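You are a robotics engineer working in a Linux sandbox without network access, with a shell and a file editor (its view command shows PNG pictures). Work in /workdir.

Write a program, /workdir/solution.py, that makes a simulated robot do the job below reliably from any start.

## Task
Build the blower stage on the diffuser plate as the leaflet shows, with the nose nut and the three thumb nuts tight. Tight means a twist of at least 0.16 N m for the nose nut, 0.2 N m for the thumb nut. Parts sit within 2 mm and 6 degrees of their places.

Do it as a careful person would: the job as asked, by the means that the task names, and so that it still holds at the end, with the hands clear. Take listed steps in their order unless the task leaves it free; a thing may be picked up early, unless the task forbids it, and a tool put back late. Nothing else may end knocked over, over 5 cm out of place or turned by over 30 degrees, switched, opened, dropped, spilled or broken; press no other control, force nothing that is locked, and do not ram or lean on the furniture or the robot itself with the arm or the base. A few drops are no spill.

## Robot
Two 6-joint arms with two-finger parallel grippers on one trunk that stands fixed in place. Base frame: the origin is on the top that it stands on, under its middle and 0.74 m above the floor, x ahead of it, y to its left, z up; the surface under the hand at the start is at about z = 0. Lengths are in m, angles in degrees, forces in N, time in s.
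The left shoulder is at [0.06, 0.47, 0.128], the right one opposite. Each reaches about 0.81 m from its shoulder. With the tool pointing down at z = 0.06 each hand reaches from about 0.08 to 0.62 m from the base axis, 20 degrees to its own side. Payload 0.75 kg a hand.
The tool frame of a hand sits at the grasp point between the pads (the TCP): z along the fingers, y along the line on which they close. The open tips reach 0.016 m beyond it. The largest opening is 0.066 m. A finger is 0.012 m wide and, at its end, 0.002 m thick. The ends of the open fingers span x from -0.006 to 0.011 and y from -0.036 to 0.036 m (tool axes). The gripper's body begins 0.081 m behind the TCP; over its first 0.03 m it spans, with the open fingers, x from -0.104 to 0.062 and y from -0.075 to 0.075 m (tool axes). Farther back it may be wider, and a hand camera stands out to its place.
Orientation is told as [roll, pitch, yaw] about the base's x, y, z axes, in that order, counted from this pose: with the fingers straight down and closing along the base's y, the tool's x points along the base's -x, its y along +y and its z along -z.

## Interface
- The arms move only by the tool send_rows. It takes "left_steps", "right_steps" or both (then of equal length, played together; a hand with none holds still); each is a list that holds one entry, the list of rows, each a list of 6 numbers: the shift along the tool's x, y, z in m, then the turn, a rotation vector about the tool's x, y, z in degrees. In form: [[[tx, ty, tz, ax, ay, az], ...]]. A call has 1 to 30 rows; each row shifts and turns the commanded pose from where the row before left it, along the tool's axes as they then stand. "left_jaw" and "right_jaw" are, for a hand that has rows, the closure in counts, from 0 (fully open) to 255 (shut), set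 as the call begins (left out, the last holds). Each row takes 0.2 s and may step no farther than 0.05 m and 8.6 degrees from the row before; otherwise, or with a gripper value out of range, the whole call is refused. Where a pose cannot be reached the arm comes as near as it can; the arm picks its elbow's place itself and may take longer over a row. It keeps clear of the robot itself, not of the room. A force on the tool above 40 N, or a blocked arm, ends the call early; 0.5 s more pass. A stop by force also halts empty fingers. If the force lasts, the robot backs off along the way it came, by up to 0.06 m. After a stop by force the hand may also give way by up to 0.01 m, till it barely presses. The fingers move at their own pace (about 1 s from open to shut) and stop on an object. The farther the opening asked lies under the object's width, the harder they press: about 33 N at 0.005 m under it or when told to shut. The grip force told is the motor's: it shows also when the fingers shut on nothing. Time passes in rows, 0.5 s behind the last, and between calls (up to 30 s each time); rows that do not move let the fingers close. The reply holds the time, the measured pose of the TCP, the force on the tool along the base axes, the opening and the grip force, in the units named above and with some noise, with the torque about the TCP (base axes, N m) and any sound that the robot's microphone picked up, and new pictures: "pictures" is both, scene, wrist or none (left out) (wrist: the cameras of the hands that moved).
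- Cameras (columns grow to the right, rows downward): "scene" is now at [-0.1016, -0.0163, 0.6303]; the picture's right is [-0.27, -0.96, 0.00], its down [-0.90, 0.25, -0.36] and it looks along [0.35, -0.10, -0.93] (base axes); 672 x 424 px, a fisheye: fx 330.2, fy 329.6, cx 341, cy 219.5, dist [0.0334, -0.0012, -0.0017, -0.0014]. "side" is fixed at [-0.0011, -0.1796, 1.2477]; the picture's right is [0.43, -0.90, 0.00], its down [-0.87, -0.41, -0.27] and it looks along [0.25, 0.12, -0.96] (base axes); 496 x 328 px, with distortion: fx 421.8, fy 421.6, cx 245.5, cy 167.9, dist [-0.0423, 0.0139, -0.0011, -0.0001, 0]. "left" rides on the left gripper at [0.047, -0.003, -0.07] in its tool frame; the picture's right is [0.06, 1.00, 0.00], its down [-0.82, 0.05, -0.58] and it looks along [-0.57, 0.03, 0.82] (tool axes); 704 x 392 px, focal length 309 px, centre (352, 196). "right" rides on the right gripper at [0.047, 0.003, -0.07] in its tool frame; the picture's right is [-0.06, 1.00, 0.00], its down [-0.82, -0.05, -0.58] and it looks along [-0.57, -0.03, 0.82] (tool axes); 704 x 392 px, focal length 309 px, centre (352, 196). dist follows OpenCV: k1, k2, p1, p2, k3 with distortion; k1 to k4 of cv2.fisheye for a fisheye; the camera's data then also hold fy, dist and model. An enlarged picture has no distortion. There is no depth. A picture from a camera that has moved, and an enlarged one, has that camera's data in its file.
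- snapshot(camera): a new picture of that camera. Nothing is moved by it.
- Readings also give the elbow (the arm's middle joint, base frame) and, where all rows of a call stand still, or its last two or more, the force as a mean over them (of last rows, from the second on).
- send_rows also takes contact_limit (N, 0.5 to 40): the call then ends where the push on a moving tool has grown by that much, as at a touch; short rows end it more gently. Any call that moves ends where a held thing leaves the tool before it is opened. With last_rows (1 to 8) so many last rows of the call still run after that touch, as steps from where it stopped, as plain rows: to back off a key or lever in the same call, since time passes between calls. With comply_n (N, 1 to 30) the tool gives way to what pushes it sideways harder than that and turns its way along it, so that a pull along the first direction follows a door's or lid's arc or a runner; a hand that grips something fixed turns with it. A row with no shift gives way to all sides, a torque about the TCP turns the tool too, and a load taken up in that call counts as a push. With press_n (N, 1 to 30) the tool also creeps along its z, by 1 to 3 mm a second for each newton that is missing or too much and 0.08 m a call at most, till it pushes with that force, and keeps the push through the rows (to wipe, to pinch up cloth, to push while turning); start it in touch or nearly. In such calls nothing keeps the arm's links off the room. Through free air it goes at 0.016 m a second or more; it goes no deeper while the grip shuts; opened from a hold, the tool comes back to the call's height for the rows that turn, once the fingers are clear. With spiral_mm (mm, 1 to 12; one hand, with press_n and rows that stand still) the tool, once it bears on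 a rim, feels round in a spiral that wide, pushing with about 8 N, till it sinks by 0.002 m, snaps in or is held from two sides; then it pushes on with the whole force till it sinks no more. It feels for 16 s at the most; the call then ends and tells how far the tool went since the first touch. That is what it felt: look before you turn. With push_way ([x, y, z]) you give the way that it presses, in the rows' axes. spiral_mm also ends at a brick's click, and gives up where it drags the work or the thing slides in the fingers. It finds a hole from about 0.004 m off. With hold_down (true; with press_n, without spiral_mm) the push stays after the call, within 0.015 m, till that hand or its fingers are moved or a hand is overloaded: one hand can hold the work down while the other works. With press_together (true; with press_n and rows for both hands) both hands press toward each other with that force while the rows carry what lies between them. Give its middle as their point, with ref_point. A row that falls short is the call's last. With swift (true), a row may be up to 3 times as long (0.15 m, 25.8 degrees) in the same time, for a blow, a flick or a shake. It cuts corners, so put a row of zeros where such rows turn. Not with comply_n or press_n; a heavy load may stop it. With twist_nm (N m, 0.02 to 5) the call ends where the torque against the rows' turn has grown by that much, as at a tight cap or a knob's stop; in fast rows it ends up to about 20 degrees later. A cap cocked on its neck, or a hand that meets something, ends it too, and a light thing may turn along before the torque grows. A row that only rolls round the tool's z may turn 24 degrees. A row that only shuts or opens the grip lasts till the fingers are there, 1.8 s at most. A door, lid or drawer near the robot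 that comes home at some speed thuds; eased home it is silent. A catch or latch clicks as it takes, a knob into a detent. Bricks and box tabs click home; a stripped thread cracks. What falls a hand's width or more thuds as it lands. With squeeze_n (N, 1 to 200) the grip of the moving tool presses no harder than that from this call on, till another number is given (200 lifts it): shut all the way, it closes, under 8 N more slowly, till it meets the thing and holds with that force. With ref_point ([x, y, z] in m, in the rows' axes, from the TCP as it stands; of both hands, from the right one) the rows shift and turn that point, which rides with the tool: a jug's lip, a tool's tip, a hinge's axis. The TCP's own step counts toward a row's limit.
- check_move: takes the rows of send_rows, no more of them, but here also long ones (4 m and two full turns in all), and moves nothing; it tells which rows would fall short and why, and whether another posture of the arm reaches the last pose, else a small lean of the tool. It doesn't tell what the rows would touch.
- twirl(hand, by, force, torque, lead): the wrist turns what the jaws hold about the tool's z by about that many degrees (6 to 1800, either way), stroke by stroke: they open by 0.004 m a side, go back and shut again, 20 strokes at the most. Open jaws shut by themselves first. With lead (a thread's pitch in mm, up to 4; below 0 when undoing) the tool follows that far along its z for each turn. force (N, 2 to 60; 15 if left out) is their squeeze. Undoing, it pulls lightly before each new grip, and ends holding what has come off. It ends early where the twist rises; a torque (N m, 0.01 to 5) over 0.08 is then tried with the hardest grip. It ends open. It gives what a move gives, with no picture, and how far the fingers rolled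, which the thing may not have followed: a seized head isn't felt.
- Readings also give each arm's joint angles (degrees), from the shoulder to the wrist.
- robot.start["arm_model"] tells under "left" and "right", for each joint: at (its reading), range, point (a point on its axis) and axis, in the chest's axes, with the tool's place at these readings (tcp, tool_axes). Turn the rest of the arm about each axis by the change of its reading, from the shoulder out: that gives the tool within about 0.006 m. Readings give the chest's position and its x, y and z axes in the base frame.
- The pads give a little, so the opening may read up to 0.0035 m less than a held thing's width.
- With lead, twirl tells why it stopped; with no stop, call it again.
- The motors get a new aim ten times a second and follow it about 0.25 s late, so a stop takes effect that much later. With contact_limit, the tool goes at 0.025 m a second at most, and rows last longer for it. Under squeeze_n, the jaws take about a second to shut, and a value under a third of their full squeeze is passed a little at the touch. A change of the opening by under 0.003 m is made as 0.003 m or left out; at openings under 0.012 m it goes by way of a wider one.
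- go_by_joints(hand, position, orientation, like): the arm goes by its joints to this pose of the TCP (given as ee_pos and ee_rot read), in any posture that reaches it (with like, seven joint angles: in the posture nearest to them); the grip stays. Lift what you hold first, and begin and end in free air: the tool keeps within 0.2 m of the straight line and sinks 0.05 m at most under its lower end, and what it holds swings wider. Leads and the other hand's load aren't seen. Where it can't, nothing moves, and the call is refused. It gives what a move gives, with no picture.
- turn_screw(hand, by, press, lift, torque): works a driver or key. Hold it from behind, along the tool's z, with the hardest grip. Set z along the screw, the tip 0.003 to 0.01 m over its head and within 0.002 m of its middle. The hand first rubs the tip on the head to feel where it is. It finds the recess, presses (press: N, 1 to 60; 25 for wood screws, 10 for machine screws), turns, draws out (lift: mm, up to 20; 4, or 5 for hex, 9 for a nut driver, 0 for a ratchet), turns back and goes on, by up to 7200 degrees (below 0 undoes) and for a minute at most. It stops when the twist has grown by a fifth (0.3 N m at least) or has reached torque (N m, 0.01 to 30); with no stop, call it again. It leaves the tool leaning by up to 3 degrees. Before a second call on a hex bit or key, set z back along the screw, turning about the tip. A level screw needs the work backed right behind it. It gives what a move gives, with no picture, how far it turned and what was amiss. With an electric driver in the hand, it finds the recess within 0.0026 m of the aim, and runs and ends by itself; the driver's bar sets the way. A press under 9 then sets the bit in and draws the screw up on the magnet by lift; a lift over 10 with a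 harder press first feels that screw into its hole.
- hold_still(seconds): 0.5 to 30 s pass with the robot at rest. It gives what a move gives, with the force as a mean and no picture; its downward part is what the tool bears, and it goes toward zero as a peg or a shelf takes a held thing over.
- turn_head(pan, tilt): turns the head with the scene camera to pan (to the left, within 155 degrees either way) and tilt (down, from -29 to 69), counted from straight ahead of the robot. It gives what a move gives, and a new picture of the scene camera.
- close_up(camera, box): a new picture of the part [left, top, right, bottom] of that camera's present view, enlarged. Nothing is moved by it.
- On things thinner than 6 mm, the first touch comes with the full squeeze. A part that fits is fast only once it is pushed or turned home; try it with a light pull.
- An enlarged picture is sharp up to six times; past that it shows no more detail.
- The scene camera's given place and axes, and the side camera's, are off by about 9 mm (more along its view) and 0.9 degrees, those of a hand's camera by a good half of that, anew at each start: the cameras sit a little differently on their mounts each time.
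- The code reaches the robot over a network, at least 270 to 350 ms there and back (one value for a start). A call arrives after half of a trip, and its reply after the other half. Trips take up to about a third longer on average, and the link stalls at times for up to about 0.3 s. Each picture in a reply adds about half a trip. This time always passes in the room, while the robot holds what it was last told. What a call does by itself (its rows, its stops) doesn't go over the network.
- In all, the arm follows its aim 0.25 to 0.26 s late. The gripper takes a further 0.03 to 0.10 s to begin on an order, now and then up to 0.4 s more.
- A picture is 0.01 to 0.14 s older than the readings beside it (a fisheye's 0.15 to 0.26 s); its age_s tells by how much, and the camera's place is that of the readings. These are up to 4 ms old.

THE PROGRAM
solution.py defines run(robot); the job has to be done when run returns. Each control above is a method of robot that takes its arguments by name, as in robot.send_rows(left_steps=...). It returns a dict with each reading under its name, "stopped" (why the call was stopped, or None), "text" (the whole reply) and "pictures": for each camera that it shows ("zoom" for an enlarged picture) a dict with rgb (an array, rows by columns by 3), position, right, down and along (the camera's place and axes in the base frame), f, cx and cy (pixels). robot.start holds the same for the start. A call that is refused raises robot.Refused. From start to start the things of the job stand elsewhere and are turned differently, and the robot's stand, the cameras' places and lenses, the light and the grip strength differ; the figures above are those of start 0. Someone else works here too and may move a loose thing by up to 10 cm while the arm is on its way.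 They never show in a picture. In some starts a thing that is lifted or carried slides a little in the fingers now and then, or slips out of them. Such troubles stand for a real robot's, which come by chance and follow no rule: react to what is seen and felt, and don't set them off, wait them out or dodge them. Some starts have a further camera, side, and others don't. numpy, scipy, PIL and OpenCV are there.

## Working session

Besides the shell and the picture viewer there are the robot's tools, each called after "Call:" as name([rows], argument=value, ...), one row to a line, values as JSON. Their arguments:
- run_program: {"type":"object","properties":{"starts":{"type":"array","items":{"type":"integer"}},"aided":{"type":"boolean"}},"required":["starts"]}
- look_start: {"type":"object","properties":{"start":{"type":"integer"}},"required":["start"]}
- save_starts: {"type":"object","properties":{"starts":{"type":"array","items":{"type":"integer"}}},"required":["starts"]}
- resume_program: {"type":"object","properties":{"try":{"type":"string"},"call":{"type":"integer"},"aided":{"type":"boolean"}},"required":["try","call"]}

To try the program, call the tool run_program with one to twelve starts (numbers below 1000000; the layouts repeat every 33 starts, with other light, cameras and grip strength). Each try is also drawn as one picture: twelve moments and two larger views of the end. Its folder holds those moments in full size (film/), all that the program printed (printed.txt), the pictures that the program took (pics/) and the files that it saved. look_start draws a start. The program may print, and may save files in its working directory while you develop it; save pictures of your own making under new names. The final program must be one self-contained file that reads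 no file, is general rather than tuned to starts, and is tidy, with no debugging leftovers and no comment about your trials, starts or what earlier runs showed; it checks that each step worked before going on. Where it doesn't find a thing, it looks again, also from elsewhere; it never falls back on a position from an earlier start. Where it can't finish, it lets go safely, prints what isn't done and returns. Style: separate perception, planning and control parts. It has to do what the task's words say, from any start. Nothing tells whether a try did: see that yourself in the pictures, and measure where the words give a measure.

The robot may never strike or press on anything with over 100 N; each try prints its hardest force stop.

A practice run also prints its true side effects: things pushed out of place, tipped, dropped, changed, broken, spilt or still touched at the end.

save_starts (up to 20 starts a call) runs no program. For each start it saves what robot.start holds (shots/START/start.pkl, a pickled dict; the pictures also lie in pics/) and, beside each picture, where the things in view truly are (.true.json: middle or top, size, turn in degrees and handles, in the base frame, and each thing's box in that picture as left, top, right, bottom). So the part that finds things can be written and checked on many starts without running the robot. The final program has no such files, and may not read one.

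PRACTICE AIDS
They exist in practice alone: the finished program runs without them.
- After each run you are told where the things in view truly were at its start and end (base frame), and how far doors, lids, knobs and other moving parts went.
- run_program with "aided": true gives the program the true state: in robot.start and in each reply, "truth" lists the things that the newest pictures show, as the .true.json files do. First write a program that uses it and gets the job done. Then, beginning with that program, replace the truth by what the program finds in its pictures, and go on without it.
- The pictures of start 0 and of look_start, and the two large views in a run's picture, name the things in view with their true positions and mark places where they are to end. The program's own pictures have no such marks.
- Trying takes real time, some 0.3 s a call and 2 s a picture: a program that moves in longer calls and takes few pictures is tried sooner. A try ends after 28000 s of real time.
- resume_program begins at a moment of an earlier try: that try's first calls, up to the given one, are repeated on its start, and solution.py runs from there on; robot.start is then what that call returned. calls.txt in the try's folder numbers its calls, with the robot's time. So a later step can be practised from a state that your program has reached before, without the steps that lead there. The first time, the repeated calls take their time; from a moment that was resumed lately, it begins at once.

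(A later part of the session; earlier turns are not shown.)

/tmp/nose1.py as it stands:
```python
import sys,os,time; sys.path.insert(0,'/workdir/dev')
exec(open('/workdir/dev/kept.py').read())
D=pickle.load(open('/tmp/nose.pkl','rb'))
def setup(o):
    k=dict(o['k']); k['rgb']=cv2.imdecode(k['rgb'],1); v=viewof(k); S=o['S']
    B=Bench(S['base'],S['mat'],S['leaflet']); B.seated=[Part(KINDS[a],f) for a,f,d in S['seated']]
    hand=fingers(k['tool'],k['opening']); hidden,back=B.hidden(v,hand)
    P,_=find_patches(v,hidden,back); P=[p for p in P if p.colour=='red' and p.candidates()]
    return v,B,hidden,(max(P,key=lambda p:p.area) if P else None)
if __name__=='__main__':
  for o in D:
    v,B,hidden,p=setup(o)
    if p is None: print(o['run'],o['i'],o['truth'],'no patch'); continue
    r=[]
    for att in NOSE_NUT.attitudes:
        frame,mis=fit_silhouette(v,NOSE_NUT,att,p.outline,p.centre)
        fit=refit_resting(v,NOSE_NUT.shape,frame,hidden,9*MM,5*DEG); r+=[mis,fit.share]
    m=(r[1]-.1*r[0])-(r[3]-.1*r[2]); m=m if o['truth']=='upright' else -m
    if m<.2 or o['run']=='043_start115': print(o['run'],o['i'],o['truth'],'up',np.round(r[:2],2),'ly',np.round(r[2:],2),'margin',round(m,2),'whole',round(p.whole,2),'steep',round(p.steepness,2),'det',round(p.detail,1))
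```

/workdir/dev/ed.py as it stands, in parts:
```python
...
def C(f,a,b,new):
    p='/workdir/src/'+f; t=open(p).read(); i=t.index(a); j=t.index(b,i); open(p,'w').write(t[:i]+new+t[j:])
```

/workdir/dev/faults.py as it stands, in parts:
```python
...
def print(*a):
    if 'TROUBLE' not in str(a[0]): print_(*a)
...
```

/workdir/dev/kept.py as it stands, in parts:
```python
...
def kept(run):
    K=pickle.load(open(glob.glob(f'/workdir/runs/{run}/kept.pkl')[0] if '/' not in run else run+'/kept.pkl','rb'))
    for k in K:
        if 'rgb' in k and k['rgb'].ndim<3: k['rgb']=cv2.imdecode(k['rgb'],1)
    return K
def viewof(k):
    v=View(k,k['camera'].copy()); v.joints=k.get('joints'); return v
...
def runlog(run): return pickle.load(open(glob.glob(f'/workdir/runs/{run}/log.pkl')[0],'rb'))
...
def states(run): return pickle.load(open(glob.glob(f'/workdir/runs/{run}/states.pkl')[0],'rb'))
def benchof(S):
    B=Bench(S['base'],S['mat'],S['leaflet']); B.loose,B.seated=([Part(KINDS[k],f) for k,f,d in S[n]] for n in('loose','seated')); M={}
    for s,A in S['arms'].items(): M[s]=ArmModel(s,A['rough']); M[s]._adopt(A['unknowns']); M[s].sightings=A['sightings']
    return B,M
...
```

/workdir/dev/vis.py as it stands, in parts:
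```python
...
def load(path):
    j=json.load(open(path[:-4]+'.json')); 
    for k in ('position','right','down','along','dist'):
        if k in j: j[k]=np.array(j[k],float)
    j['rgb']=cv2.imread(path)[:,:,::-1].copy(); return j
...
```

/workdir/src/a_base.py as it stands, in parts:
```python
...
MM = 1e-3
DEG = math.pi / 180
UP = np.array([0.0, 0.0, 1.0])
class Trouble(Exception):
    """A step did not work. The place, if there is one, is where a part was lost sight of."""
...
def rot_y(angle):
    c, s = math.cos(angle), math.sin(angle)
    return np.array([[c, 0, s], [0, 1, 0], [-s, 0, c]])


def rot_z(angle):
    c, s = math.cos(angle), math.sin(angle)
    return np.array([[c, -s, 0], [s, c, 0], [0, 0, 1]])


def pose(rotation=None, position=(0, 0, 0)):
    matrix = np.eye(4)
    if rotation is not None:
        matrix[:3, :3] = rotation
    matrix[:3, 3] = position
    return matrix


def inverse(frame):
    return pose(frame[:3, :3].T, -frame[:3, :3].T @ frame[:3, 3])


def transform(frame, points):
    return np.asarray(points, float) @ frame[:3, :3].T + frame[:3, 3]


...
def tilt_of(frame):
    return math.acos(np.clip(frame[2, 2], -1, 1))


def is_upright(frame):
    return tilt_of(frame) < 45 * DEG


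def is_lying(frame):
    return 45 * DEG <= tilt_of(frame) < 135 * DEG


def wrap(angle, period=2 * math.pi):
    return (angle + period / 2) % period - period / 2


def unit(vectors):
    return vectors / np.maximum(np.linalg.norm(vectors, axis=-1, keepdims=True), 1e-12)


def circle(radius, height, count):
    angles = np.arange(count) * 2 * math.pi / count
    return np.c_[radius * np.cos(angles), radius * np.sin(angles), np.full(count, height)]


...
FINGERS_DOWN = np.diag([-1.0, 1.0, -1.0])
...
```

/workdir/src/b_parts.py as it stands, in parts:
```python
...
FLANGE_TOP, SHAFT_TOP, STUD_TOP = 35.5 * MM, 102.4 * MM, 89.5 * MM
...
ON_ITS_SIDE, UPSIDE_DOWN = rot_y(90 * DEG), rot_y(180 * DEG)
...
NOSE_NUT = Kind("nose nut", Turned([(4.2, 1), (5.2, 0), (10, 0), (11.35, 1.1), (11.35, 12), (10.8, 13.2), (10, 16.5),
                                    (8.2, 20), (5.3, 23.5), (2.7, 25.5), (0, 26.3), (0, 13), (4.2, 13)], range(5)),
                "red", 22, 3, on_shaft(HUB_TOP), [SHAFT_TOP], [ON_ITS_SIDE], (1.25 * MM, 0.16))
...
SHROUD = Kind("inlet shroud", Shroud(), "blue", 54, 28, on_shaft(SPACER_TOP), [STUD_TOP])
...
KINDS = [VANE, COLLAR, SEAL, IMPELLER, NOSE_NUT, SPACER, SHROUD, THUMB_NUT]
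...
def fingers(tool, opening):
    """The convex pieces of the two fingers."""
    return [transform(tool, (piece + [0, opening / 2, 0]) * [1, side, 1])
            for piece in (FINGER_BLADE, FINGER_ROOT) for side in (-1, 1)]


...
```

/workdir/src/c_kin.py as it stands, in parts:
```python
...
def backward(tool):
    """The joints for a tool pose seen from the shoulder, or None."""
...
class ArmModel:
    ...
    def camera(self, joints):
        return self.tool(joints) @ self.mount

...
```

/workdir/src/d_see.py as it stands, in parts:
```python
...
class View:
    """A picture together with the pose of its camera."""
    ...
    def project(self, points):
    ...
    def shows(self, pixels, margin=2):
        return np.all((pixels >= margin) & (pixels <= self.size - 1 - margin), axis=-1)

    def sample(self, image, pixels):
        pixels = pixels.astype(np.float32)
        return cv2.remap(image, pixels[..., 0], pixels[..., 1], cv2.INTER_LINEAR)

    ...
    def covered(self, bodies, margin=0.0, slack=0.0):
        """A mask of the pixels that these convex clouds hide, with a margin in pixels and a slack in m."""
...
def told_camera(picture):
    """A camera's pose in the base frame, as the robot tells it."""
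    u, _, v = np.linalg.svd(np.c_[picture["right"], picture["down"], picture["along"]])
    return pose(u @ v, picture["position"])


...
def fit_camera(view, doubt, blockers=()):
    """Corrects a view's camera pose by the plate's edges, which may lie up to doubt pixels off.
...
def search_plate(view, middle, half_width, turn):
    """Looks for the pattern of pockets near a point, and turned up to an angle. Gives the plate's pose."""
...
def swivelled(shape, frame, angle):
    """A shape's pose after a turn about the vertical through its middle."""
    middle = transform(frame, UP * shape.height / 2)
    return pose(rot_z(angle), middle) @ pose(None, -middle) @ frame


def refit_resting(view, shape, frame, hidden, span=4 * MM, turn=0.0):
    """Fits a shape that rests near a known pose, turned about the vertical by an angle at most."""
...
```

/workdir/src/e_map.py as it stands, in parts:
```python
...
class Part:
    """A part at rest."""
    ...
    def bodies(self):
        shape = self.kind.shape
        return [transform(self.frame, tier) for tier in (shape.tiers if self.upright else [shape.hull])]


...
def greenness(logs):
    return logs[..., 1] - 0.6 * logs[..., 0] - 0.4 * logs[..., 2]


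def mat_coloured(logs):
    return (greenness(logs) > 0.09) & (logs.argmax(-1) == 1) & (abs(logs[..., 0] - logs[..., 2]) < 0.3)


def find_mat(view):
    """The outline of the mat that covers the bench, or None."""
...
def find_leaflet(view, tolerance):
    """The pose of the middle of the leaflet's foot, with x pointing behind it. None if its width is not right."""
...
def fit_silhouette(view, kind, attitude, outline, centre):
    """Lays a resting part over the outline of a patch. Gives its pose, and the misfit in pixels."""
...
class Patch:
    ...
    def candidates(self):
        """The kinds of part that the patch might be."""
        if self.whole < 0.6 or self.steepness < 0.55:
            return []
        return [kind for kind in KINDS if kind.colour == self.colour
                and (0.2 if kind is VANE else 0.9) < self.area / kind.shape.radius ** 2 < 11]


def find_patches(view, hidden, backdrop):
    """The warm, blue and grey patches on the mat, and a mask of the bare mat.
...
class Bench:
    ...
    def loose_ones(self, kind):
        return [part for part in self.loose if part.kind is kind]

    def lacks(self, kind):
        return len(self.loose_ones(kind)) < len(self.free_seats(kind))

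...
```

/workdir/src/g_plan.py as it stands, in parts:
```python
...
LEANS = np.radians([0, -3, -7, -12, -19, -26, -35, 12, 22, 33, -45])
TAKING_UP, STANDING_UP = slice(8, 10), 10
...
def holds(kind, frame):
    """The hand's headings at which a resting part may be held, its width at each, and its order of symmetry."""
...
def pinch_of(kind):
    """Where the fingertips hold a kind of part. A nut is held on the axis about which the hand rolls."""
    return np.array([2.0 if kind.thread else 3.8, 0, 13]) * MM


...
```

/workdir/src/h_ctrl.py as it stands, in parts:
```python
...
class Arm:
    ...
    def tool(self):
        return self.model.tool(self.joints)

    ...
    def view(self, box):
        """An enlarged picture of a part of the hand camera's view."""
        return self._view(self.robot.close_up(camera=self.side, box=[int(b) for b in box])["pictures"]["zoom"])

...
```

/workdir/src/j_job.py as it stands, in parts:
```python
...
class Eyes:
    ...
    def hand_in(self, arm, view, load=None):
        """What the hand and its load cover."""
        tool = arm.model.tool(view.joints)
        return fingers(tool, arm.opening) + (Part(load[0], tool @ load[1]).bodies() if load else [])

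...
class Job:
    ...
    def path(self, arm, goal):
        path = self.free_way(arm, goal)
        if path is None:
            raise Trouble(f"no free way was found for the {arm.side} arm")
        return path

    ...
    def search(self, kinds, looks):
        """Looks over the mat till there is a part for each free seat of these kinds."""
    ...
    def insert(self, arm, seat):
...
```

```bash
cd /workdir && cat > /tmp/nose2.py <<'E'
exec(open('/tmp/nose1.py').read().split("if __name__")[0])
for o in D:
    if o['run']!='043_start115' and not(o['run'] in('036_start50','043_start116')): continue
    v,B,hidden,p=setup(o); r=[]
    if p is None: continue
    for t in (-10,0,8,16,24,32,40):
        turn=rot_y((90+t)*DEG); att=pose(turn,-UP*(NOSE_NUT.shape.hull@turn[2]).min())
        frame,mis=fit_silhouette(v,NOSE_NUT,att,p.outline,p.centre)
        fit=refit_resting(v,NOSE_NUT.shape,frame,hidden,9*MM,5*DEG); r.append(f'{mis:.2f}/{fit.share:.2f}')
    print(o['run'],o['i'],*r)
E
python3 /tmp/nose2.py; cat src/a_base.py | sed -n '/^def is_upright/,/^def circle/p'; sed -n '/^class Move/,$p' src/g_plan.py
```

```text
036_start50 26 0.64/0.46 0.38/0.59 0.62/0.51 1.04/0.33 0.77/0.31 0.43/0.41 0.63/0.35
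036_start50 104 0.77/0.37 0.32/0.48 0.68/0.41 0.97/0.31 0.67/0.34 0.68/0.29 0.82/0.26
036_start50 106 1.01/0.37 0.41/0.62 0.78/0.48 0.54/0.40 0.64/0.30 0.90/0.29 1.19/0.30
036_start50 108 1.40/0.37 1.44/0.28 1.44/0.21 1.39/0.35 1.31/0.23 1.34/0.29 1.42/0.26
043_start115 27 0.51/0.55 0.40/0.61 0.63/0.54 1.07/0.39 0.87/0.32 0.51/0.41 0.63/0.41
043_start115 89 0.97/0.41 0.34/0.70 0.29/0.43 0.44/0.41 0.69/0.39 0.90/0.39 1.09/0.35
043_start115 90 0.89/0.37 0.72/0.38 0.52/0.49 0.31/0.76 0.26/0.47 0.44/0.46 0.70/0.47
043_start115 92 1.15/0.43 1.08/0.38 0.70/0.44 0.32/0.58 0.40/0.48 0.87/0.33 1.13/0.39
043_start115 94 1.08/0.43 0.61/0.54 0.60/0.57 0.39/0.77 0.45/0.53 0.62/0.48 0.76/0.39
043_start115 95 0.98/0.41 0.95/0.40 0.70/0.48 0.36/0.68 0.36/0.45 0.64/0.32 0.87/0.35
043_start115 96 0.74/0.50 0.74/0.41 0.51/0.52 0.38/0.84 0.38/0.56 0.47/0.50 0.66/0.39
043_start115 97 0.74/0.47 0.78/0.44 0.59/0.48 0.38/0.86 0.34/0.53 0.42/0.45 0.60/0.41
043_start115 98 0.92/0.47 0.79/0.40 0.49/0.48 0.35/0.74 0.76/0.62 0.38/0.35 0.40/0.43
043_start115 99 0.80/0.38 0.70/0.34 0.54/0.44 0.42/0.75 0.42/0.40 0.55/0.39 0.75/0.35
043_start115 117 0.58/0.39 0.35/0.59 0.87/0.55 0.71/0.40 0.57/0.40 0.69/0.32 0.87/0.30
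043_start115 118 0.78/0.43 0.43/0.56 0.42/0.39 0.64/0.35 0.87/0.35 1.05/0.27 1.23/0.28
043_start115 132 0.55/0.43 0.37/0.48 0.86/0.48 0.81/0.38 0.60/0.34 0.70/0.31 0.88/0.38
043_start115 133 0.45/0.42 0.35/0.49 0.66/0.54 0.97/0.37 0.96/0.33 0.87/0.31 0.85/0.35
043_start116 24 0.57/0.42 0.31/0.62 0.67/0.49 1.16/0.35 0.72/0.33 0.41/0.39 0.65/0.40
043_start116 86 0.49/0.47 0.30/0.62 0.37/0.60 0.80/0.42 1.03/0.33 1.01/0.20 0.89/0.28
043_start116 88 1.04/0.44 0.37/0.71 0.46/0.58 0.38/0.35 0.62/0.34 0.89/0.36 1.09/0.33
043_start116 90 1.39/0.32 1.41/0.35 1.42/0.31 1.40/0.34 1.33/0.35 1.35/0.33 1.33/0.33
def is_upright(frame):
    return tilt_of(frame) < 45 * DEG


def is_lying(frame):
    return 45 * DEG <= tilt_of(frame) < 135 * DEG


def wrap(angle, period=2 * math.pi):
    return (angle + period / 2) % period - period / 2


def unit(vectors):
    return vectors / np.maximum(np.linalg.norm(vectors, axis=-1, keepdims=True), 1e-12)


def circle(radius, height, count):
class Move:
    """One arm takes a part by one of its holds and brings it to a goal: a seat, or a spot on the mat."""

    def __init__(self, cost, side, part, hold, lean, goal, put):
        self.cost, self.side, self.part, self.lean = cost, side, part, lean
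        self.spin, self.width = hold
        self.goal, self.put = goal, put
        self.seats = goal is not None and goal[2, 3] > 0.02


class Planner:
    """Finds the next move for a kind of part. Efforts are tables over the arms, the leans and the holds."""

    STAGE = 4.0

    def __init__(self, bench, models, shunned):
        self.bench, self.models, self.shunned = bench, models, shunned
        self.relief = Relief(bench)

    def effort(self, side, relief, tool, width, rise=0.0, nudges=()):
        """How hard it is for an arm to stand at a pose, and some height above it."""
        model = self.models[side]
        joints = model.joints(tool)
        top = joints if not rise or joints is None else model.joints(raised(tool, rise))
        fit = comfortable(joints) and comfortable(top) and fit_hand(relief, tool, width, nudges)
        room = self.bench.room_from_robot(*fit[:2]) if fit else 0
        if room < 3 * MM or not relief.admits(fit[0], round(width, 3), Relief.TIGHT):
            return np.inf
        cramped = max(fit[2], 2 * (not relief.admits(fit[0], round(width, 3), Relief.ROOMY)))
        elbow, roll, bend, spin = np.degrees([min(joints[2], top[2]), *joints[3:]])
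        strains = [(46 - elbow) / 12, abs(roll) / 70, (45 - bend) / 15, (bend - 108) / 8, (abs(spin) - 110) / 50,
                   (35 * MM - room) / (12 * MM), abs(math.sin(joints[5])) * rise / 0.06]
        return (np.square(np.maximum(strains, 0)).sum() + cramped
                + sum(penalty for arm, other, penalty in self.shunned
                      if arm == side and np.abs(other - tool)[:3].dot([1, 1, 1, 10]).max() < 0.15))

    def efforts(self, kind, frame, relief, rise=0.0, cornered=False):
        return np.array([[[self.effort(side, relief, grasp(kind, frame, spin, lean), width, rise,
                                       nudges_for(kind, width) if cornered else ())
                           + (lean / (25 * DEG)) ** 2 for spin, width in holds(kind, frame)[0]]
                          for lean in LEANS] for side in self.models])

    def take_efforts(self, part):
        relief = Relief(self.bench, part)
        table = self.efforts(part.kind, part.frame, relief)
        return table if table[:, :STANDING_UP].min() < AWKWARD else self.efforts(part.kind, part.frame, relief, 0, True)

    def seat_efforts(self, kind, seat):
        table = 1.5 * self.efforts(kind, seat, self.relief, kind.entries[0] - seat[2, 3] + 5 * MM)
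        table[:, :, [width != kind.width for _, width in holds(kind, seat)[0]]] = np.inf
        if kind.thread:
            table[:, 0] = (table + (LEANS[:, None] / (3 * DEG)) ** 2).min((1, 2))[:, None]
            table[:, 1:] = np.inf
        return table

    def carry(self, part, take, goal, put):
        """The cheapest move that keeps the part's attitude. The goal may be turned by the part's symmetry."""
        choices, order = holds(part.kind, part.frame)
        total = take + np.stack([np.roll(put, -turn * len(choices) // order, -1) for turn in range(order)])
        total[:, :, STANDING_UP] = np.inf
        turn, side, lean, hold = np.unravel_index(total.argmin(), total.shape)
        goal = goal @ pose(rot_z(2 * math.pi * turn / order))
        return Move(total.min(), list(self.models)[side], part, choices[hold], LEANS[lean], goal,
                    grasp(part.kind, goal, choices[hold][0], LEANS[lean]))

    def stand_up(self, part, take, goal, put):
        """The cheapest move that takes a lying part from beyond its top end, and stands it up."""
        choices, order = holds(part.kind, goal)
        total = take[:, TAKING_UP, :1] + put[:, None, STANDING_UP]
        if order == 1:
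            total[:, 0] = total[:, :, [spin != 270 * DEG for spin, _ in choices]] = np.inf
        side, lean, hold = np.unravel_index(total.argmin(), total.shape)
        return Move(total.min() + 1 - lean, list(self.models)[side], part, (0, part.kind.width), LEANS[TAKING_UP][lean],
                    goal, grasp(part.kind, goal, choices[hold][0], LEANS[STANDING_UP]))

    def lay_down(self, part, take, goal, put):
        """The cheapest move that takes a part that is upside down, and lays it on its side."""
        total = take[:, TAKING_UP] + put[:, None, STANDING_UP, :1]
        side, lean, hold = np.unravel_index(total.argmin(), total.shape)
        return Move(total.min() + 1 - lean, list(self.models)[side], part, holds(part.kind, part.frame)[0][hold],
                    LEANS[TAKING_UP][lean], goal, grasp(part.kind, goal, 0, LEANS[STANDING_UP]))

    def spots(self, kind):
        """Free places on the mat: some that both arms reach, and some that are handy for either."""
        places = transform(self.bench.base, np.mgrid[0.08:0.56:0.015, -0.5:0.5:0.015, :1].reshape(3, -1).T)
        radius = kind.shape.radius + 14 * MM
        around = block(*[(-radius / MM, radius / MM)] * 2, (0, 0), 14)
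        around = around[np.linalg.norm(around, axis=1) < 1.1 * radius]
        places = places[(self.relief.height(places[:, None] + around, Relief.WIDE).max(1) == 0)
                        & self.bench.on_mat(places, radius + 0.05)]
        reaches = np.array([np.hypot(*(places - model.base[:3, 3]).T[:2]) for model in self.models.values()])
        chosen = []
        for ranks, count in ((reaches.max(0), 8), *((abs(reach - 0.4) + 0.3 * reaches.max(0), 3) for reach in reaches)):
            goal = len(chosen) + count
            for place in places[np.argsort(ranks)]:
                if len(chosen) < goal and all(np.linalg.norm(place - other) > 0.045 for other in chosen):
                    chosen.append(place)
        return chosen

    def plan(self, kind):
        """The cheapest next move, or None."""
        seats = [(seat, self.seat_efforts(kind, seat)) for seat in self.bench.free_seats(kind)]
        takes = [(part, self.take_efforts(part)) for part in self.bench.loose_ones(kind)]
        moves = [self.carry(part, np.where(take < AWKWARD, take, np.inf), *seat)
                 for part, take in takes if part.upright for seat in seats]
        if not any(move.cost < self.STAGE + 1.5 for move in moves):
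            for spot in self.spots(kind):
                moves += self.stages(kind, spot, takes, seats)
        return min((move for move in moves if move.cost < 500), key=lambda move: move.cost, default=None)

    def stages(self, kind, spot, takes, seats):
        """The moves to a spot on the mat, with the cost of what has to follow."""
        moves, far = [], 40 + 100 * np.linalg.norm(spot)
        for yaw in np.arange(0, 360 / holds(kind, np.eye(4))[1], 30) * DEG:
            frame = pose(rot_z(yaw), spot)
            table = self.efforts(kind, frame, self.relief)
            onward = min([far] + [self.carry(Part(kind, frame), table, *seat).cost for seat in seats])
            for part, take in takes:
                if part.upright or is_lying(part.frame):
                    moves.append((self.carry if part.upright else self.stand_up)(part, take, frame, table))
                    moves[-1].cost += onward + self.STAGE
        for part, take in takes:
            for yaw in () if part.upright else np.arange(0, 360, 45) * DEG:
                frame = pose(rot_z(yaw), spot) @ kind.attitudes[1]
                table = self.efforts(kind, frame, self.relief)
                moves.append((self.carry if is_lying(part.frame) else self.lay_down)(part, take, frame, table))
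                moves[-1].cost += table[:, TAKING_UP, 0].min() + 2 * self.STAGE + 12
        return moves

    def retrieval(self, lump):
        """The best way to take hold of a lump: a move without a goal, or None."""
        kind, relief, moves = lump.kind, Relief(self.bench, lump), []
        for side, lean, (spin, width) in itertools.product(self.models, LEANS, holds(kind, lump.frame)[0]):
            tool, nudges = grasp(kind, lump.frame, spin, lean), nudges_for(kind, width)
            if (cost := self.effort(side, relief, tool, width, 0, nudges)) < np.inf:
                cost += 400 / (1 + bite(fit_hand(relief, tool, width, nudges)[0], lump)) + (lean / (25 * DEG)) ** 2
                moves.append(Move(cost, side, lump, (spin, width), lean, None, None))
        return min((move for move in moves if move.cost < 150), key=lambda move: move.cost, default=None)

    def unloading(self, side, kind, held):
        """Where an arm can set down what it holds: the part's pose there, and the tool's."""
        choices = []
        for spot in self.spots(kind):
            for attitude in kind.attitudes:
                for yaw in np.arange(0, 360, 30) * DEG:
                    frame = pose(rot_z(yaw), spot) @ attitude
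                    tool = frame @ inverse(held)
                    if self.models[side].joints(tool) is not None:
                        effort = min(self.effort(side, self.relief, raised(tool, 10 * MM), kind.width), 100)
                        room = self.bench.room_from_robot(tool, FULL_OPENING)
                        choices.append((effort + 10 * tool[2, 2] - 50 * min(room, 0.08), frame, tool))
        if not choices:
            raise Trouble(f"no place was found to set the {kind.name} down")
        return min(choices, key=lambda choice: choice[0])[1:]
```

```bash
cd /workdir && cat > /tmp/miss.py <<'E'
import sys,os; sys.path.insert(0,'/workdir/dev')
exec(open('/workdir/dev/kept.py').read())
print(np.degrees(LEANS),TAKING_UP,STANDING_UP)
for d in sorted(glob.glob('/workdir/runs/04[23]_start*')):
    run=os.path.basename(d); St=states(run); L=runlog(run)
    c=[S for t,S in St if t=='nose nut']
    if not c: continue
    S=c[0]; B,M=benchof(S); part=B.loose_ones(NOSE_NUT)[0]
    for n in range(S['call'],len(L)):
        name,k,r=L[n]; h=[s for s in('left','right') if k.get(s+'_jaw')==255]
        if h: break
    h=h[0]; sh=S['arms'][h]['shoulder']
    def tl(r):
        T=pose(Rotation.from_euler('xyz',r[h+'_ee_rot'],degrees=True).as_matrix()@FINGERS_DOWN,r[h+'_ee_pos']); return M[h].tool(backward(inverse(sh)@T))
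    T0,T=tl(L[n-1][2]),tl(r)
    f=part.frame
    pin=transform(inverse(f),transform(T,pinch_of(NOSE_NUT)))/MM
    print(run,h,'op',r[h+'_opening'],'pinch z',(transform(T0,pinch_of(NOSE_NUT))[2]/MM).round(1),(transform(T,pinch_of(NOSE_NUT))[2]/MM).round(1),'in part',pin.round(1),'lean',round(math.degrees(math.acos(-T[2,2]))),'op0',L[n-1][2][h+'_opening'])
E
python3 /tmp/miss.py
cat > /tmp/col.py <<'E'
import sys,os,json; sys.path.insert(0,'/workdir/dev')
exec(open('/workdir/dev/kept.py').read())
seen={}
for f in glob.glob('/workdir/runs/*/pics/000_*.png')+glob.glob('/workdir/shots/*/pics/*.png'):
    import re
    s=re.search(r'start(\d+)|shots/(\d+)',f); s=int(s.group(1) or s.group(2)); cam=f.split('_')[-1][:-4]
    if (s,cam) in seen or cam=='side': continue
    lg=np.log(cv2.GaussianBlur(cv2.imread(f)[:,:,::-1].astype(np.float32),(0,0),1)+6).reshape(-1,3)
    m=(greenness(lg)>.07)&(lg[:,1]>lg[:,0])&(abs(lg[:,0]-lg[:,2])<.6)&(lg[:,1]>lg[:,2]-.05)&(lg.mean(1)>4)
    t=np.median(lg[m],0); seen[s,cam]=(greenness(t),t[0]-t[2],t[1]-t[2],t.mean(),mat_coloured(lg[m]).mean())
for cam in('scene','left','right'):
    A=np.array([v for (s,c),v in seen.items() if c==cam]); print(cam,len(A)); print(np.percentile(A,[0,2,10,50,90,98,100],axis=0).round(2))
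E
python3 /tmp/col.py
```

```text
[  0.  -3.  -7. -12. -19. -26. -35.  12.  22.  33. -45.] slice(8, 10, None) 10
042_start66 left op 0.0207 pinch z 11.8 10.8 in part [ 0.4 -0.7  7.3] lean 23 op0 0.0402
042_start67 left op 0.0211 pinch z 12.0 9.5 in part [1.8 0.1 7.3] lean 0 op0 0.0402
042_start68 left op 0.0209 pinch z 11.0 10.3 in part [1.  0.5 7.8] lean 22 op0 0.04
042_start69 left op 0.0209 pinch z 9.8 9.9 in part [1.4 1.  9.1] lean 21 op0 0.0399
042_start70 left op 0.0209 pinch z 11.7 10.6 in part [ 0.7 -1.   8.5] lean 0 op0 0.0399
042_start71 right op 0.0208 pinch z 10.6 8.5 in part [2.8 0.3 7.5] lean 12 op0 0.0405
042_start72 left op 0.0209 pinch z 11.6 10.7 in part [ 0.5 -0.3  7.4] lean 22 op0 0.04
042_start74 right op 0.0211 pinch z 10.9 11.3 in part [-0.  -1.3  7.4] lean 0 op0 0.0402
042_start76 left op 0.0211 pinch z 11.7 11.6 in part [-0.5  1.5  8.6] lean 21 op0 0.0403
042_start77 left op 0.0209 pinch z 11.6 10.5 in part [0.7 2.1 8.5] lean 22 op0 0.0398
042_start80 left op 0.0209 pinch z 12.3 11.6 in part [-0.4  1.1  8.8] lean 21 op0 0.0401
043_start114 left op 0.0209 pinch z 12.4 11.6 in part [-0.4  0.   8.2] lean 22 op0 0.0398
043_start115 left op 0.0 pinch z 12.0 10.5 in part [ 0.8  0.4 10.6] lean 22 op0 0.0401
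043_start116 right op 0.0208 pinch z 9.7 8.8 in part [2.5 1.1 8.1] lean 1 op0 0.04
043_start117 left op 0.0209 pinch z 12.3 11.6 in part [-0.3 -1.2  7.5] lean 22 op0 0.04
043_start118 left op 0.021 pinch z 9.1 8.5 in part [ 2.7 -1.4  6. ] lean 22 op0 0.0403
043_start119 left op 0.021 pinch z 10.3 10.0 in part [1.2 0.6 8.8] lean 0 op0 0.0403
043_start120 left op 0.021 pinch z 10.9 10.9 in part [0.3 0.4 8.5] lean 22 op0 0.0402
043_start121 left op 0.0208 pinch z 11.5 11.6 in part [-0.4  0.3  9. ] lean 13 op0 0.0399
043_start122 left op 0.0208 pinch z 12.7 10.9 in part [0.3 0.6 8.7] lean 7 op0 0.04
043_start123 left op 0.0209 pinch z 11.1 10.8 in part [ 0.4 -0.8  9.9] lean 22 op0 0.04
043_start124 left op 0.0209 pinch z 11.4 11.1 in part [ 0.  -0.6  7.7] lean 12 op0 0.0398
scene 69
[[ 0.13 -0.31  0.02  4.47  0.2 ]
 [ 0.14 -0.24  0.07  4.58  0.96]
 [ 0.16 -0.16  0.09  4.62  0.97]
 [ 0.18 -0.09  0.13  4.74  0.98]
 [ 0.21  0.    0.19  4.96  0.99]
 [ 0.22  0.03  0.21  5.05  0.99]
 [ 0.22  0.08  0.24  5.11  0.99]]
left 69
[[ 0.12 -0.22  0.04  4.34  0.82]
 [ 0.14 -0.22  0.05  4.39  0.94]
 [ 0.15 -0.17  0.08  4.54  0.98]
 [ 0.17 -0.09  0.13  4.73  0.99]
 [ 0.2   0.03  0.18  5.    0.99]
 [ 0.21  0.1   0.22  5.15  0.99]
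 [ 0.22  0.11  0.22  5.32  1.  ]]
right 69
[[ 0.12 -0.26  0.04  4.4   0.87]
 [ 0.13 -0.2   0.07  4.48  0.92]
 [ 0.15 -0.16  0.08  4.56  0.95]
 [ 0.18 -0.08  0.13  4.71  0.98]
 [ 0.2   0.02  0.17  5.03  0.99]
 [ 0.21  0.08  0.2   5.15  0.99]
 [ 0.21  0.11  0.21  5.22  0.99]]
```

```bash
cd /workdir && cat dev/ed.py && cat > /tmp/e1.py <<'E'
exec(open('/workdir/dev/ed.py').read())
# --- nose nut's second rest
S('b_parts.py','''        up = max((frame[:3, :3] @ attitude[2, :3] for attitude in self.attitudes), key=lambda way: way[2])
        if is_lying(frame) and isinstance(self.shape, Turned):
            up = unit(UP - frame[:3, 2] * frame[2, 2])
''','''        ups = [frame[:3, :3] @ attitude[2, :3] for attitude in self.attitudes]
        if isinstance(self.shape, Turned):
            across = unit(UP - frame[:3, 2] * frame[2, 2])
            ups = [frame[:3, 2] * math.cos(tilt) + across * math.sin(tilt) for tilt in map(tilt_of, self.attitudes)]
        up = max(ups, key=lambda way: way[2])
''')
S('b_parts.py','ON_ITS_SIDE, UPSIDE_DOWN = rot_y(90 * DEG), rot_y(180 * DEG)','ON_ITS_SIDE, ON_ITS_CONE, UPSIDE_DOWN = rot_y(90 * DEG), rot_y(107 * DEG), rot_y(180 * DEG)')
S('b_parts.py','[SHAFT_TOP], [ON_ITS_SIDE], (1.25 * MM, 0.16))','[SHAFT_TOP], [ON_ITS_SIDE, ON_ITS_CONE], (1.25 * MM, 0.16))')
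S('g_plan.py','''        if order == 1:
            total[:, 0] = total[:, :, [spin != 270 * DEG for spin, _ in choices]] = np.inf
''','''        if order == 1:
            total[:, :, [spin != 270 * DEG for spin, _ in choices]] = np.inf
        if order == 1 or tilt_of(part.frame) > 100 * DEG:
            total[:, 0] = np.inf
''')
# --- lugs
S('d_see.py','''def fit_held(view''','''def lug_turn(view, frame, hidden):
    """The least turn about its axis that lays the shroud's lugs best over the blue beyond its rim."""
    pixels = view.project(transform(frame, np.stack([circle(radius * MM, 6 * MM, 360) for radius in (70, 90)])))
    free = view.shows(pixels) & (view.sample(hidden, pixels) == 0)
    disc, beyond = np.log(view.sample(view.rgb, pixels) + 6) @ [-1, 0, 1]
    if not free[0].any():
        return 0.0
    votes = np.sign(beyond - np.median(disc[free[0]]) + 0.35) * free[1]
    angles = np.arange(360) * DEG
    return max(sorted(np.arange(-60, 60) * DEG, key=abs),
               key=lambda turn: votes[abs(wrap(angles - turn, 120 * DEG)) < 7.5 * DEG].sum())


def fit_held(view''')
# --- mat colour
S('e_map.py','''def mat_coloured(logs):
    return (greenness(logs) > 0.09) & (logs.argmax(-1) == 1) & (abs(logs[..., 0] - logs[..., 2]) < 0.3)
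''','''def greenish(logs):
    """The pixels that may be the mat's, under any colour cast."""
    red, green, blue = np.moveaxis(logs, -1, 0)
    return (greenness(logs) > 0.07) & (green > red) & (green > blue - 0.1) & (red < blue + 0.35)
''')
S('e_map.py','''    green = mat_coloured(np.log(view.sample(cv2.GaussianBlur(view.rgb, (0, 0), 1), pixels) + 6))
''','''    logs = np.log(view.sample(cv2.GaussianBlur(view.rgb, (0, 0), 1), pixels) + 6)
    logs -= np.median(logs[abs(np.hypot(xs[None], ys[:, None]) - 0.18) < 0.02], 0)
    green = (greenness(logs) > -0.09) & (abs(logs[..., 0] - logs[..., 2]) < 0.2)
''')
S('e_map.py','mat = mat_coloured(logs) & open_mat','mat = greenish(logs) & open_mat')
C('e_map.py','def identify(view','class Bench:','''def rests_on(view, patch, kind, hidden):
    """The fits of a kind of part to a patch, in those attitudes that suit its outline, each with its misfit."""
    for attitude in kind.attitudes:
        frame, misfit = fit_silhouette(view, kind, attitude, patch.outline, patch.centre)
        if misfit < 1.9:
            if kind is SHROUD:
                frame = frame @ pose(rot_z(lug_turn(view, frame, hidden)))
            turn = 5 * DEG if patch.colour in ("brass", "red", "blue") or is_lying(attitude) else 0
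            yield refit_resting(view, kind.shape, frame, hidden, 9 * MM, turn), misfit


def identify(view, patch, hidden, bench):
    """The part that a patch is, or None. Parts are expected upright, and one that has tumbled is expected most."""
    found = []
    for kind in filter(bench.free_seats, patch.candidates()):
        tumbled = kind in bench.tumbled
        for fit, misfit in rests_on(view, patch, kind, hidden):
            score = fit.share - 0.1 * misfit - 0.2 * (not is_upright(fit.frame) and not tumbled)
            if score > 0.33:
                found.append((score + 0.2 * (tumbled and bench.lacks(kind)), Part(kind, fit.frame)))
    return max(found, key=lambda entry: entry[0])[1] if found else None


''')
S('e_map.py','''    def update(self, view, hand):''','''    def other_rests(self, view, hand, part):
        """The fits of a part, in other attitudes than the map has, to the patch at its place."""
        hidden, backdrop = self.hidden(view, hand)
        place = view.covered(part.bodies(), 1, 4 * MM)
        return [fit for patch in find_patches(view, hidden, backdrop)[0]
                if part.kind in patch.candidates() and (patch.mask & place).sum() > 0.5 * patch.mask.sum()
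                for fit, misfit in rests_on(view, patch, part.kind, hidden)
                if misfit < 1 and abs(tilt_of(fit.frame) - tilt_of(part.frame)) > 10 * DEG]

    def update(self, view, hand):''')
C('j_job.py','        shape, round_part = part.kind.shape','        if fit.share < 0.3:','''        shape, order, hand = part.kind.shape, holds(part.kind, part.frame)[1], self.hand_in(arm, view)
        hidden = view.covered(hand, 3)
        fit = max((refit_resting(view, shape, part.frame, hidden, span, 0 if order > 3 else 8 * DEG)
                   for span in (5 * MM, 13 * MM)), key=lambda fit: fit.share)
        rivals = self.bench.other_rests(view, hand, part)
        if order == 1:
            rivals.append(refit_resting(view, shape, swivelled(shape, part.frame, math.pi), hidden, 9 * MM, 8 * DEG))
        if rivals := [rival for rival in rivals if rival.share > max(0.4, fit.share + 0.1)]:
            part.frame = max(rivals, key=lambda rival: rival.share).frame
            raise Trouble(f"the {part.kind.name} lies otherwise than it seemed")
        if part.kind is SHROUD and abs(turn := lug_turn(view, fit.frame, hidden)) > 5 * DEG:
            part.frame = fit.frame @ pose(rot_z(turn))
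            raise Trouble(f"the {part.kind.name} is turned otherwise than it seemed")
''')
S('j_job.py','fit.frame[:3, 3]) if round_part else fit.frame','fit.frame[:3, 3]) if order > 3 else fit.frame')
S('j_job.py','''        fit = refit_resting(view, part.kind.showing, part.frame, view.covered(self.hand_in(arm, view), 3), 2 * MM)
        return''','''        hidden = view.covered(self.hand_in(arm, view), 3)
        fit = refit_resting(view, part.kind.showing, part.frame, hidden, 2 * MM)
        if part.kind is SHROUD and abs(lug_turn(view, part.frame, hidden)) > 5 * DEG:
            return 0.0
        return''')
E
python3 /tmp/e1.py; grep -n "mat_coloured" src/*.py dev/*.py; sed -n '/^def circle/,/^def drum/p' src/a_base.py; cat src/f_stray.py
```

```text
def S(f,a,b):
    p='/workdir/src/'+f; t=open(p).read(); assert t.count(a)==1,(f,a,t.count(a)); open(p,'w').write(t.replace(a,b))
def C(f,a,b,new):
    p='/workdir/src/'+f; t=open(p).read(); i=t.index(a); j=t.index(b,i); open(p,'w').write(t[:i]+new+t[j:])
src/f_stray.py:15:    mat, warmth = mat_coloured(logs), logs[..., 0] - logs[..., 2]
dev/d2.py:10:    logs=np.log(cv2.GaussianBlur(v.rgb,(0,0),.7)+6); mat=mat_coloured(logs)&(hid==0); ty=np.median(logs[mat],0)
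def circle(radius, height, count):
    angles = np.arange(count) * 2 * math.pi / count
    return np.c_[radius * np.cos(angles), radius * np.sin(angles), np.full(count, height)]


def drum(radius, height):


# ======================================================================================
# Perception: a part that has fallen, and may rest in any way and on anything.
# ======================================================================================

def family_of(kind):
    return kind.colour if kind.colour in ("grey", "blue") else "warm"


def coloured_like(view, kind):
    """A mask of the pixels whose colour a part of some kind might have. The plate's bright top is not among them."""
    rgb = cv2.GaussianBlur(view.rgb, (0, 0), 0.7)
    logs = np.log(rgb + 6)
    mat, warmth = mat_coloured(logs), logs[..., 0] - logs[..., 2]
    warmth -= np.median(warmth[mat]) if mat.any() else 0
    bright = (rgb.min(2) > 150) & (view.contrast(1)[..., [0, 2]].sum(2) < 30)
    warm = warmth > np.where(rgb[..., 0] > 225, 0.2, 0.3)
    masks = {"warm": warm, "blue": warmth < -0.36, "grey": (abs(warmth) < 0.36) & ~mat & ~bright}
    return cv2.morphologyEx(masks[family_of(kind)].astype(np.uint8), cv2.MORPH_CLOSE, np.ones((3, 3))) > 0


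def expected_like(view, bench, kind):
    """A mask of the pixels in which known things have the colour of a kind of part."""
    bodies = [body for part in bench.seated + bench.loose if family_of(part.kind) == family_of(kind)
              for body in part.bodies()] + [transform(bench.leaflet, slab) for slab in LEAFLET_SLABS]
    mask = 1 - view.covered([bench.mat])
    if family_of(kind) == "grey":
        top = circle(PLATE_RADIUS - 3 * MM, PLATE_TOP, 48)
        mask |= view.covered(PLATE_BODIES + bench.robot_bodies(), 1, 4 * MM) & (1 - view.covered([top]))
        bodies += [*PINS, circle(BORE_RADIUS, PLATE_TOP, 24), *(transform(one, POCKET_CORNERS) for one in POCKETS)]
    return (mask | view.covered(bodies, 1, 1.5 * MM)) > 0


def carve(bench, relief, kind, place, looks):
    """The cloud of points that a stray part near a place may fill, or None. A look is a view and the hand in it."""
    cells = place * [1, 1, 0] + np.moveaxis(np.mgrid[-110:110:1.5, -110:110:1.5, 1:125:1.5], 0, -1) * MM
    votes, unlike = np.zeros(cells.shape[:3], int), []
    for view, hand in looks:
        like, free = coloured_like(view, kind), view.covered(hand, 3, 1.5 * MM) == 0
        votes += view.falls_in(like & free & ~expected_like(view, bench, kind), cells)
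        unlike.append(free & ~like & (view.rgb[..., 0] < 250))
    solid = (votes >= 2) & (cells[..., 2] > relief.height(cells, Relief.TIGHT))
    for (view, _), mask in zip(looks, unlike):
        points = cells[solid]
        empty = view.falls_in(mask, points)
        empty[empty] = relief.in_sight(points[empty], view.eye, Relief.TIGHT)
        solid[solid] = ~empty
    labels = label(solid)[0]
    weights = np.bincount(labels[solid], votes[solid], 2)
    return cells[labels == weights.argmax()] if weights.max() > 600 else None


def outline_of(view, bench, kind, hand, cloud):
    """The pixels at which a stray part, which fills about this cloud, stands out from other colours."""
    blind = view.covered(hand, 3, 1.5 * MM) | expected_like(view, bench, kind)
    patch = coloured_like(view, kind) & view.covered([cloud], 3, 12 * MM) & (1 - blind)
    contours = cv2.findContours(patch, cv2.RETR_EXTERNAL, cv2.CHAIN_APPROX_NONE)[0]
    pixels = max(contours, key=len, default=np.zeros((0, 1, 2), int))[::3, 0]
    return pixels[cv2.dilate(blind, np.ones((5, 5)))[pixels[:, 1], pixels[:, 0]] == 0].astype(float)


def fit_stray(bench, kind, cloud, looks):
    """Lays a part's shape over its outlines in many views, starting from a cloud.

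    Gives its pose, and the usual misfit in pixels.
    """
    outlines = [(view, outline_of(view, bench, kind, hand, cloud)) for view, hand in looks]
    centred = pose(None, -UP * kind.shape.height / 2)

    def misfit(frame, margin=0.5):
        return np.concatenate([outside(view, kind.shape.pieces, frame @ centred, pixels)
                               for view, pixels in outlines]) - margin

    def refined(start):
        values, spread = np.zeros(7), np.r_[[10 * MM] * 3, [1.0] * 3, 0.7]
        for scale in (3, 1.5, 0.7):
            values = solve_edges(lambda step: misfit(nudged(start, step[:6]), step[6]), values, spread, scale)[0]
        frame = nudged(start, values[:6])
        return np.mean(np.clip(misfit(frame, values[6]), -2, 4) ** 2), frame

    starts = [pose(turn, cloud.mean(0)) for turn in Rotation.random(400, 1).as_matrix()]
    starts.sort(key=lambda frame: abs(misfit(frame)).mean())
    best = min(map(refined, starts[:16]), key=lambda fit: fit[0])[1]
    return best @ centred, np.median(misfit(best))


def filling(shape, frame):
    """A cloud of points, in levels, that fills a shape at a pose."""
    corners = transform(frame, shape.hull)
    spans = [slice(low + 0.2 * MM, high, 1 * MM) for low, high in zip(corners.min(0), corners.max(0))]
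    cells = np.mgrid[spans].reshape(3, -1).T
    faces = [ConvexHull(transform(frame, piece)).equations for piece in shape.pieces]
    return cells[np.any([(cells @ face[:, :3].T + face[:, 3]).max(1) < 0.3 * MM for face in faces], 0)]


def lump_of(kind, resting):
    """A part at any pose as a lump, to be held just under its widest level. A vane is to be set down aslant."""
    cloud = filling(kind.shape, resting)
    levels, counts = np.unique(cloud[:, 2], return_counts=True)
    widest = levels[counts.argmax()]
    middle, size, turn = cv2.minAreaRect(np.float32(cloud[cloud[:, 2] == widest, :2] / MM))
    frame = pose(rot_z(turn * DEG), [*np.multiply(middle, MM), levels[0] - MM])
    shape, tips = Lump(transform(inverse(frame), cloud)), max((widest - levels[0]) / MM - 5, 1.5)
    slants = [rot(heading(way * DEG) * 42 * DEG) for way in range(0, 360, 30)] if kind is VANE else ()
    rough = Kind(kind.name, shape, kind.colour, min(size), tips, [], [], slants)
    rough.attitudes = rough.attitudes[kind is VANE:]
    return Part(rough, frame)


def locate_stray(bench, relief, kind, place, looks):
    """The lump that a stray part near a place makes. None if nothing there has its colour, bulk and outline."""
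    cloud = carve(bench, relief, kind, place, looks)
    if cloud is None:
        return None
    frame, misfit = fit_stray(bench, kind, cloud, looks)
    lump = lump_of(kind, frame)
    return lump if misfit < 5 and len(cloud) * 1.5 ** 3 > 0.55 * len(lump.kind.shape.cloud) else None
```

```bash
cd /workdir && cat > /tmp/e2.py <<'E'
exec(open('/workdir/dev/ed.py').read())
C('e_map.py','def greenish(logs)','def find_mat','''def mat_coloured(logs):
    """The pixels that are about as green as the mat is under this camera's colour cast."""
    red, green, blue = np.moveaxis(logs, -1, 0)
    excess = greenness(logs)
    likely = (excess > 0.06) & (green > red) & (green > blue - 0.1) & (red < blue + 0.35)
    return likely & (excess > 0.5 * np.median(excess[likely])) if likely.any() else likely


''')
C('e_map.py','    logs = np.log(view.sample(cv2.Gauss','    green = cv2.morph','''    green = mat_coloured(np.log(view.sample(cv2.GaussianBlur(view.rgb, (0, 0), 1), pixels) + 6))
''')
S('e_map.py','mat = greenish(logs) & open_mat','mat = mat_coloured(logs) & open_mat')
E
python3 /tmp/e2.py; cat > /tmp/tm.py <<'E'
import sys,json,re,os; sys.path.insert(0,'/workdir/dev')
exec(open('/workdir/dev/kept.py').read())
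seen=set(); A=[]
for d in sorted(glob.glob('/workdir/runs/*_start*/pics/003_scene.png'),reverse=True):
    s=int(re.search(r'start(\d+)',d).group(1)); d=d[:-13]
    if s in seen or not os.path.exists(d+'004_zoom.png'): continue
    seen.add(s)
    def pic(n):
        p=json.load(open(d+n+'.json')); p['rgb']=cv2.imread(d+n+'.png')[:,:,::-1]; return p
    picture=pic('003_scene'); view=View(picture,told_camera(picture))
    plate=search_plate(view,[0.3,0],0.25,18*DEG)
    z=pic('004_zoom'); close=View(z,inverse(plate)@told_camera(z))
    if fit_camera(close,16) is None: print(s,'no plate'); continue
    base=close.camera@inverse(told_camera(z)); view.camera=base@view.camera
    m=find_mat(view)
    if m is None: print(s,'no mat'); continue
    m=transform(inverse(base),m); A.append([s,*m.min(0)[:2],*m.max(0)[:2], find_leaflet(view,.04) is not None])
A=np.array(A); print(len(A)); print(np.percentile(A[:,1:],[0,5,50,95,100],axis=0)); print(A[A[:,0]==125]); print(A[A[:,5]==0,0])
E
python3 /tmp/tm.py
cat > /tmp/ts.py <<'E'
import sys; sys.path.insert(0,'/workdir/dev')
exec(open('/workdir/dev/kept.py').read())
D=pickle.load(open('/tmp/shroud.pkl','rb')); R={}
for o in D:
    k=dict(o['k']); k['rgb']=cv2.imdecode(k['rgb'],1); v=viewof(k)
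    f=max((f for f in k['fits'] if KINDS[f[1]] is SHROUD),key=lambda f:f[3])
    hid=v.covered(fingers(k['tool'],k['opening']),3)
    fr=f[2]; tag=f[0]
    if tag=='rest' and fr[2,3]>.05: tag='seat'; fr=SHROUD.seats[0]
    t=lug_turn(v,fr,hid)/DEG
    t2=[round(wrap(lug_turn(v,fr@pose(rot_z(a*DEG)),hid)+a*DEG,120*DEG)/DEG) for a in (15,33,60,-30)]
    R.setdefault(tag,[]).append(round(t))
    if abs(t)>2.5 or max(map(abs,t2))>4: print(o['run'],o['i'],tag,round(t),t2)
print({k:np.unique(v,return_counts=True) for k,v in R.items()})
E
python3 /tmp/ts.py
```

```text
53
[[-0.148 -0.765  0.716  0.542  1.   ]
 [-0.134 -0.757  0.727  0.549  1.   ]
 [-0.088 -0.689  0.775  0.613  1.   ]
 [-0.069 -0.551  0.794  0.753  1.   ]
 [-0.064 -0.542  0.798  0.771  1.   ]]
[[125.     -0.088  -0.651   0.78    0.657   1.   ]]
[]
036_start50 142 held -3 [-3, -3, -3, -3]
036_start50 143 held -3 [-3, -3, -3, -3]
036_start51 111 held -1 [-1, -55, -55, -13]
036_start54 119 held 0 [21, 33, 41, -2]
038_start59 116 held 5 [6, 6, 6, 5]
038_start59 117 held 5 [7, 7, 7, 5]
038_start59 118 held 7 [9, 9, 9, 7]
038_start59 119 held 7 [9, 9, 9, 7]
038_start59 120 held 8 [11, 11, 11, 8]
038_start59 121 held 8 [9, 9, 9, 8]
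038_start59 122 seat 9 [9, 9, 9, 9]
038_start61 22 rest 2 [7, 7, 7, 2]
038_start61 116 held 3 [3, 3, 3, 3]
038_start61 117 held 4 [4, 4, 4, 4]
042_start67 149 held -3 [-3, -3, -3, -3]
042_start67 150 held -3 [-3, -3, -4, -4]
042_start67 151 held -4 [-4, -4, -5, -5]
042_start67 152 held -4 [-4, -4, -5, -5]
042_start67 153 held -4 [-4, -4, -5, -5]
042_start67 154 held -4 [-4, -4, -5, -5]
042_start67 155 held -5 [-5, -5, -6, -6]
043_start118 115 held 0 [19, 33, 43, -1]
043_start122 14 rest 38 [38, 38, 43, 43]
043_start122 109 rest 35 [35, 35, 35, 35]
043_start122 111 held 17 [17, 33, 40, 17]
043_start122 112 seat 23 [23, 33, 34, 23]
043_start122 113 seat 33 [33, 33, 33, 33]
043_start124 115 held -58 [58, 58, -60, -58]
{'rest': (array([-2, -1,  0,  1,  2, 35, 38]), array([ 1,  1, 89,  1,  4,  1,  1])), 'held': (array([-58,  -5,  -4,  -3,  -2,  -1,   0,   1,   2,   3,   4,   5,   7,   8,  17]), array([ 1,  1,  4,  4,  6, 15, 28,  9,  3,  1,  1,  2,  2,  2,  1])), 'seat': (array([-1,  0,  9, 23, 33]), array([ 1, 42,  1,  1,  1]))}
```

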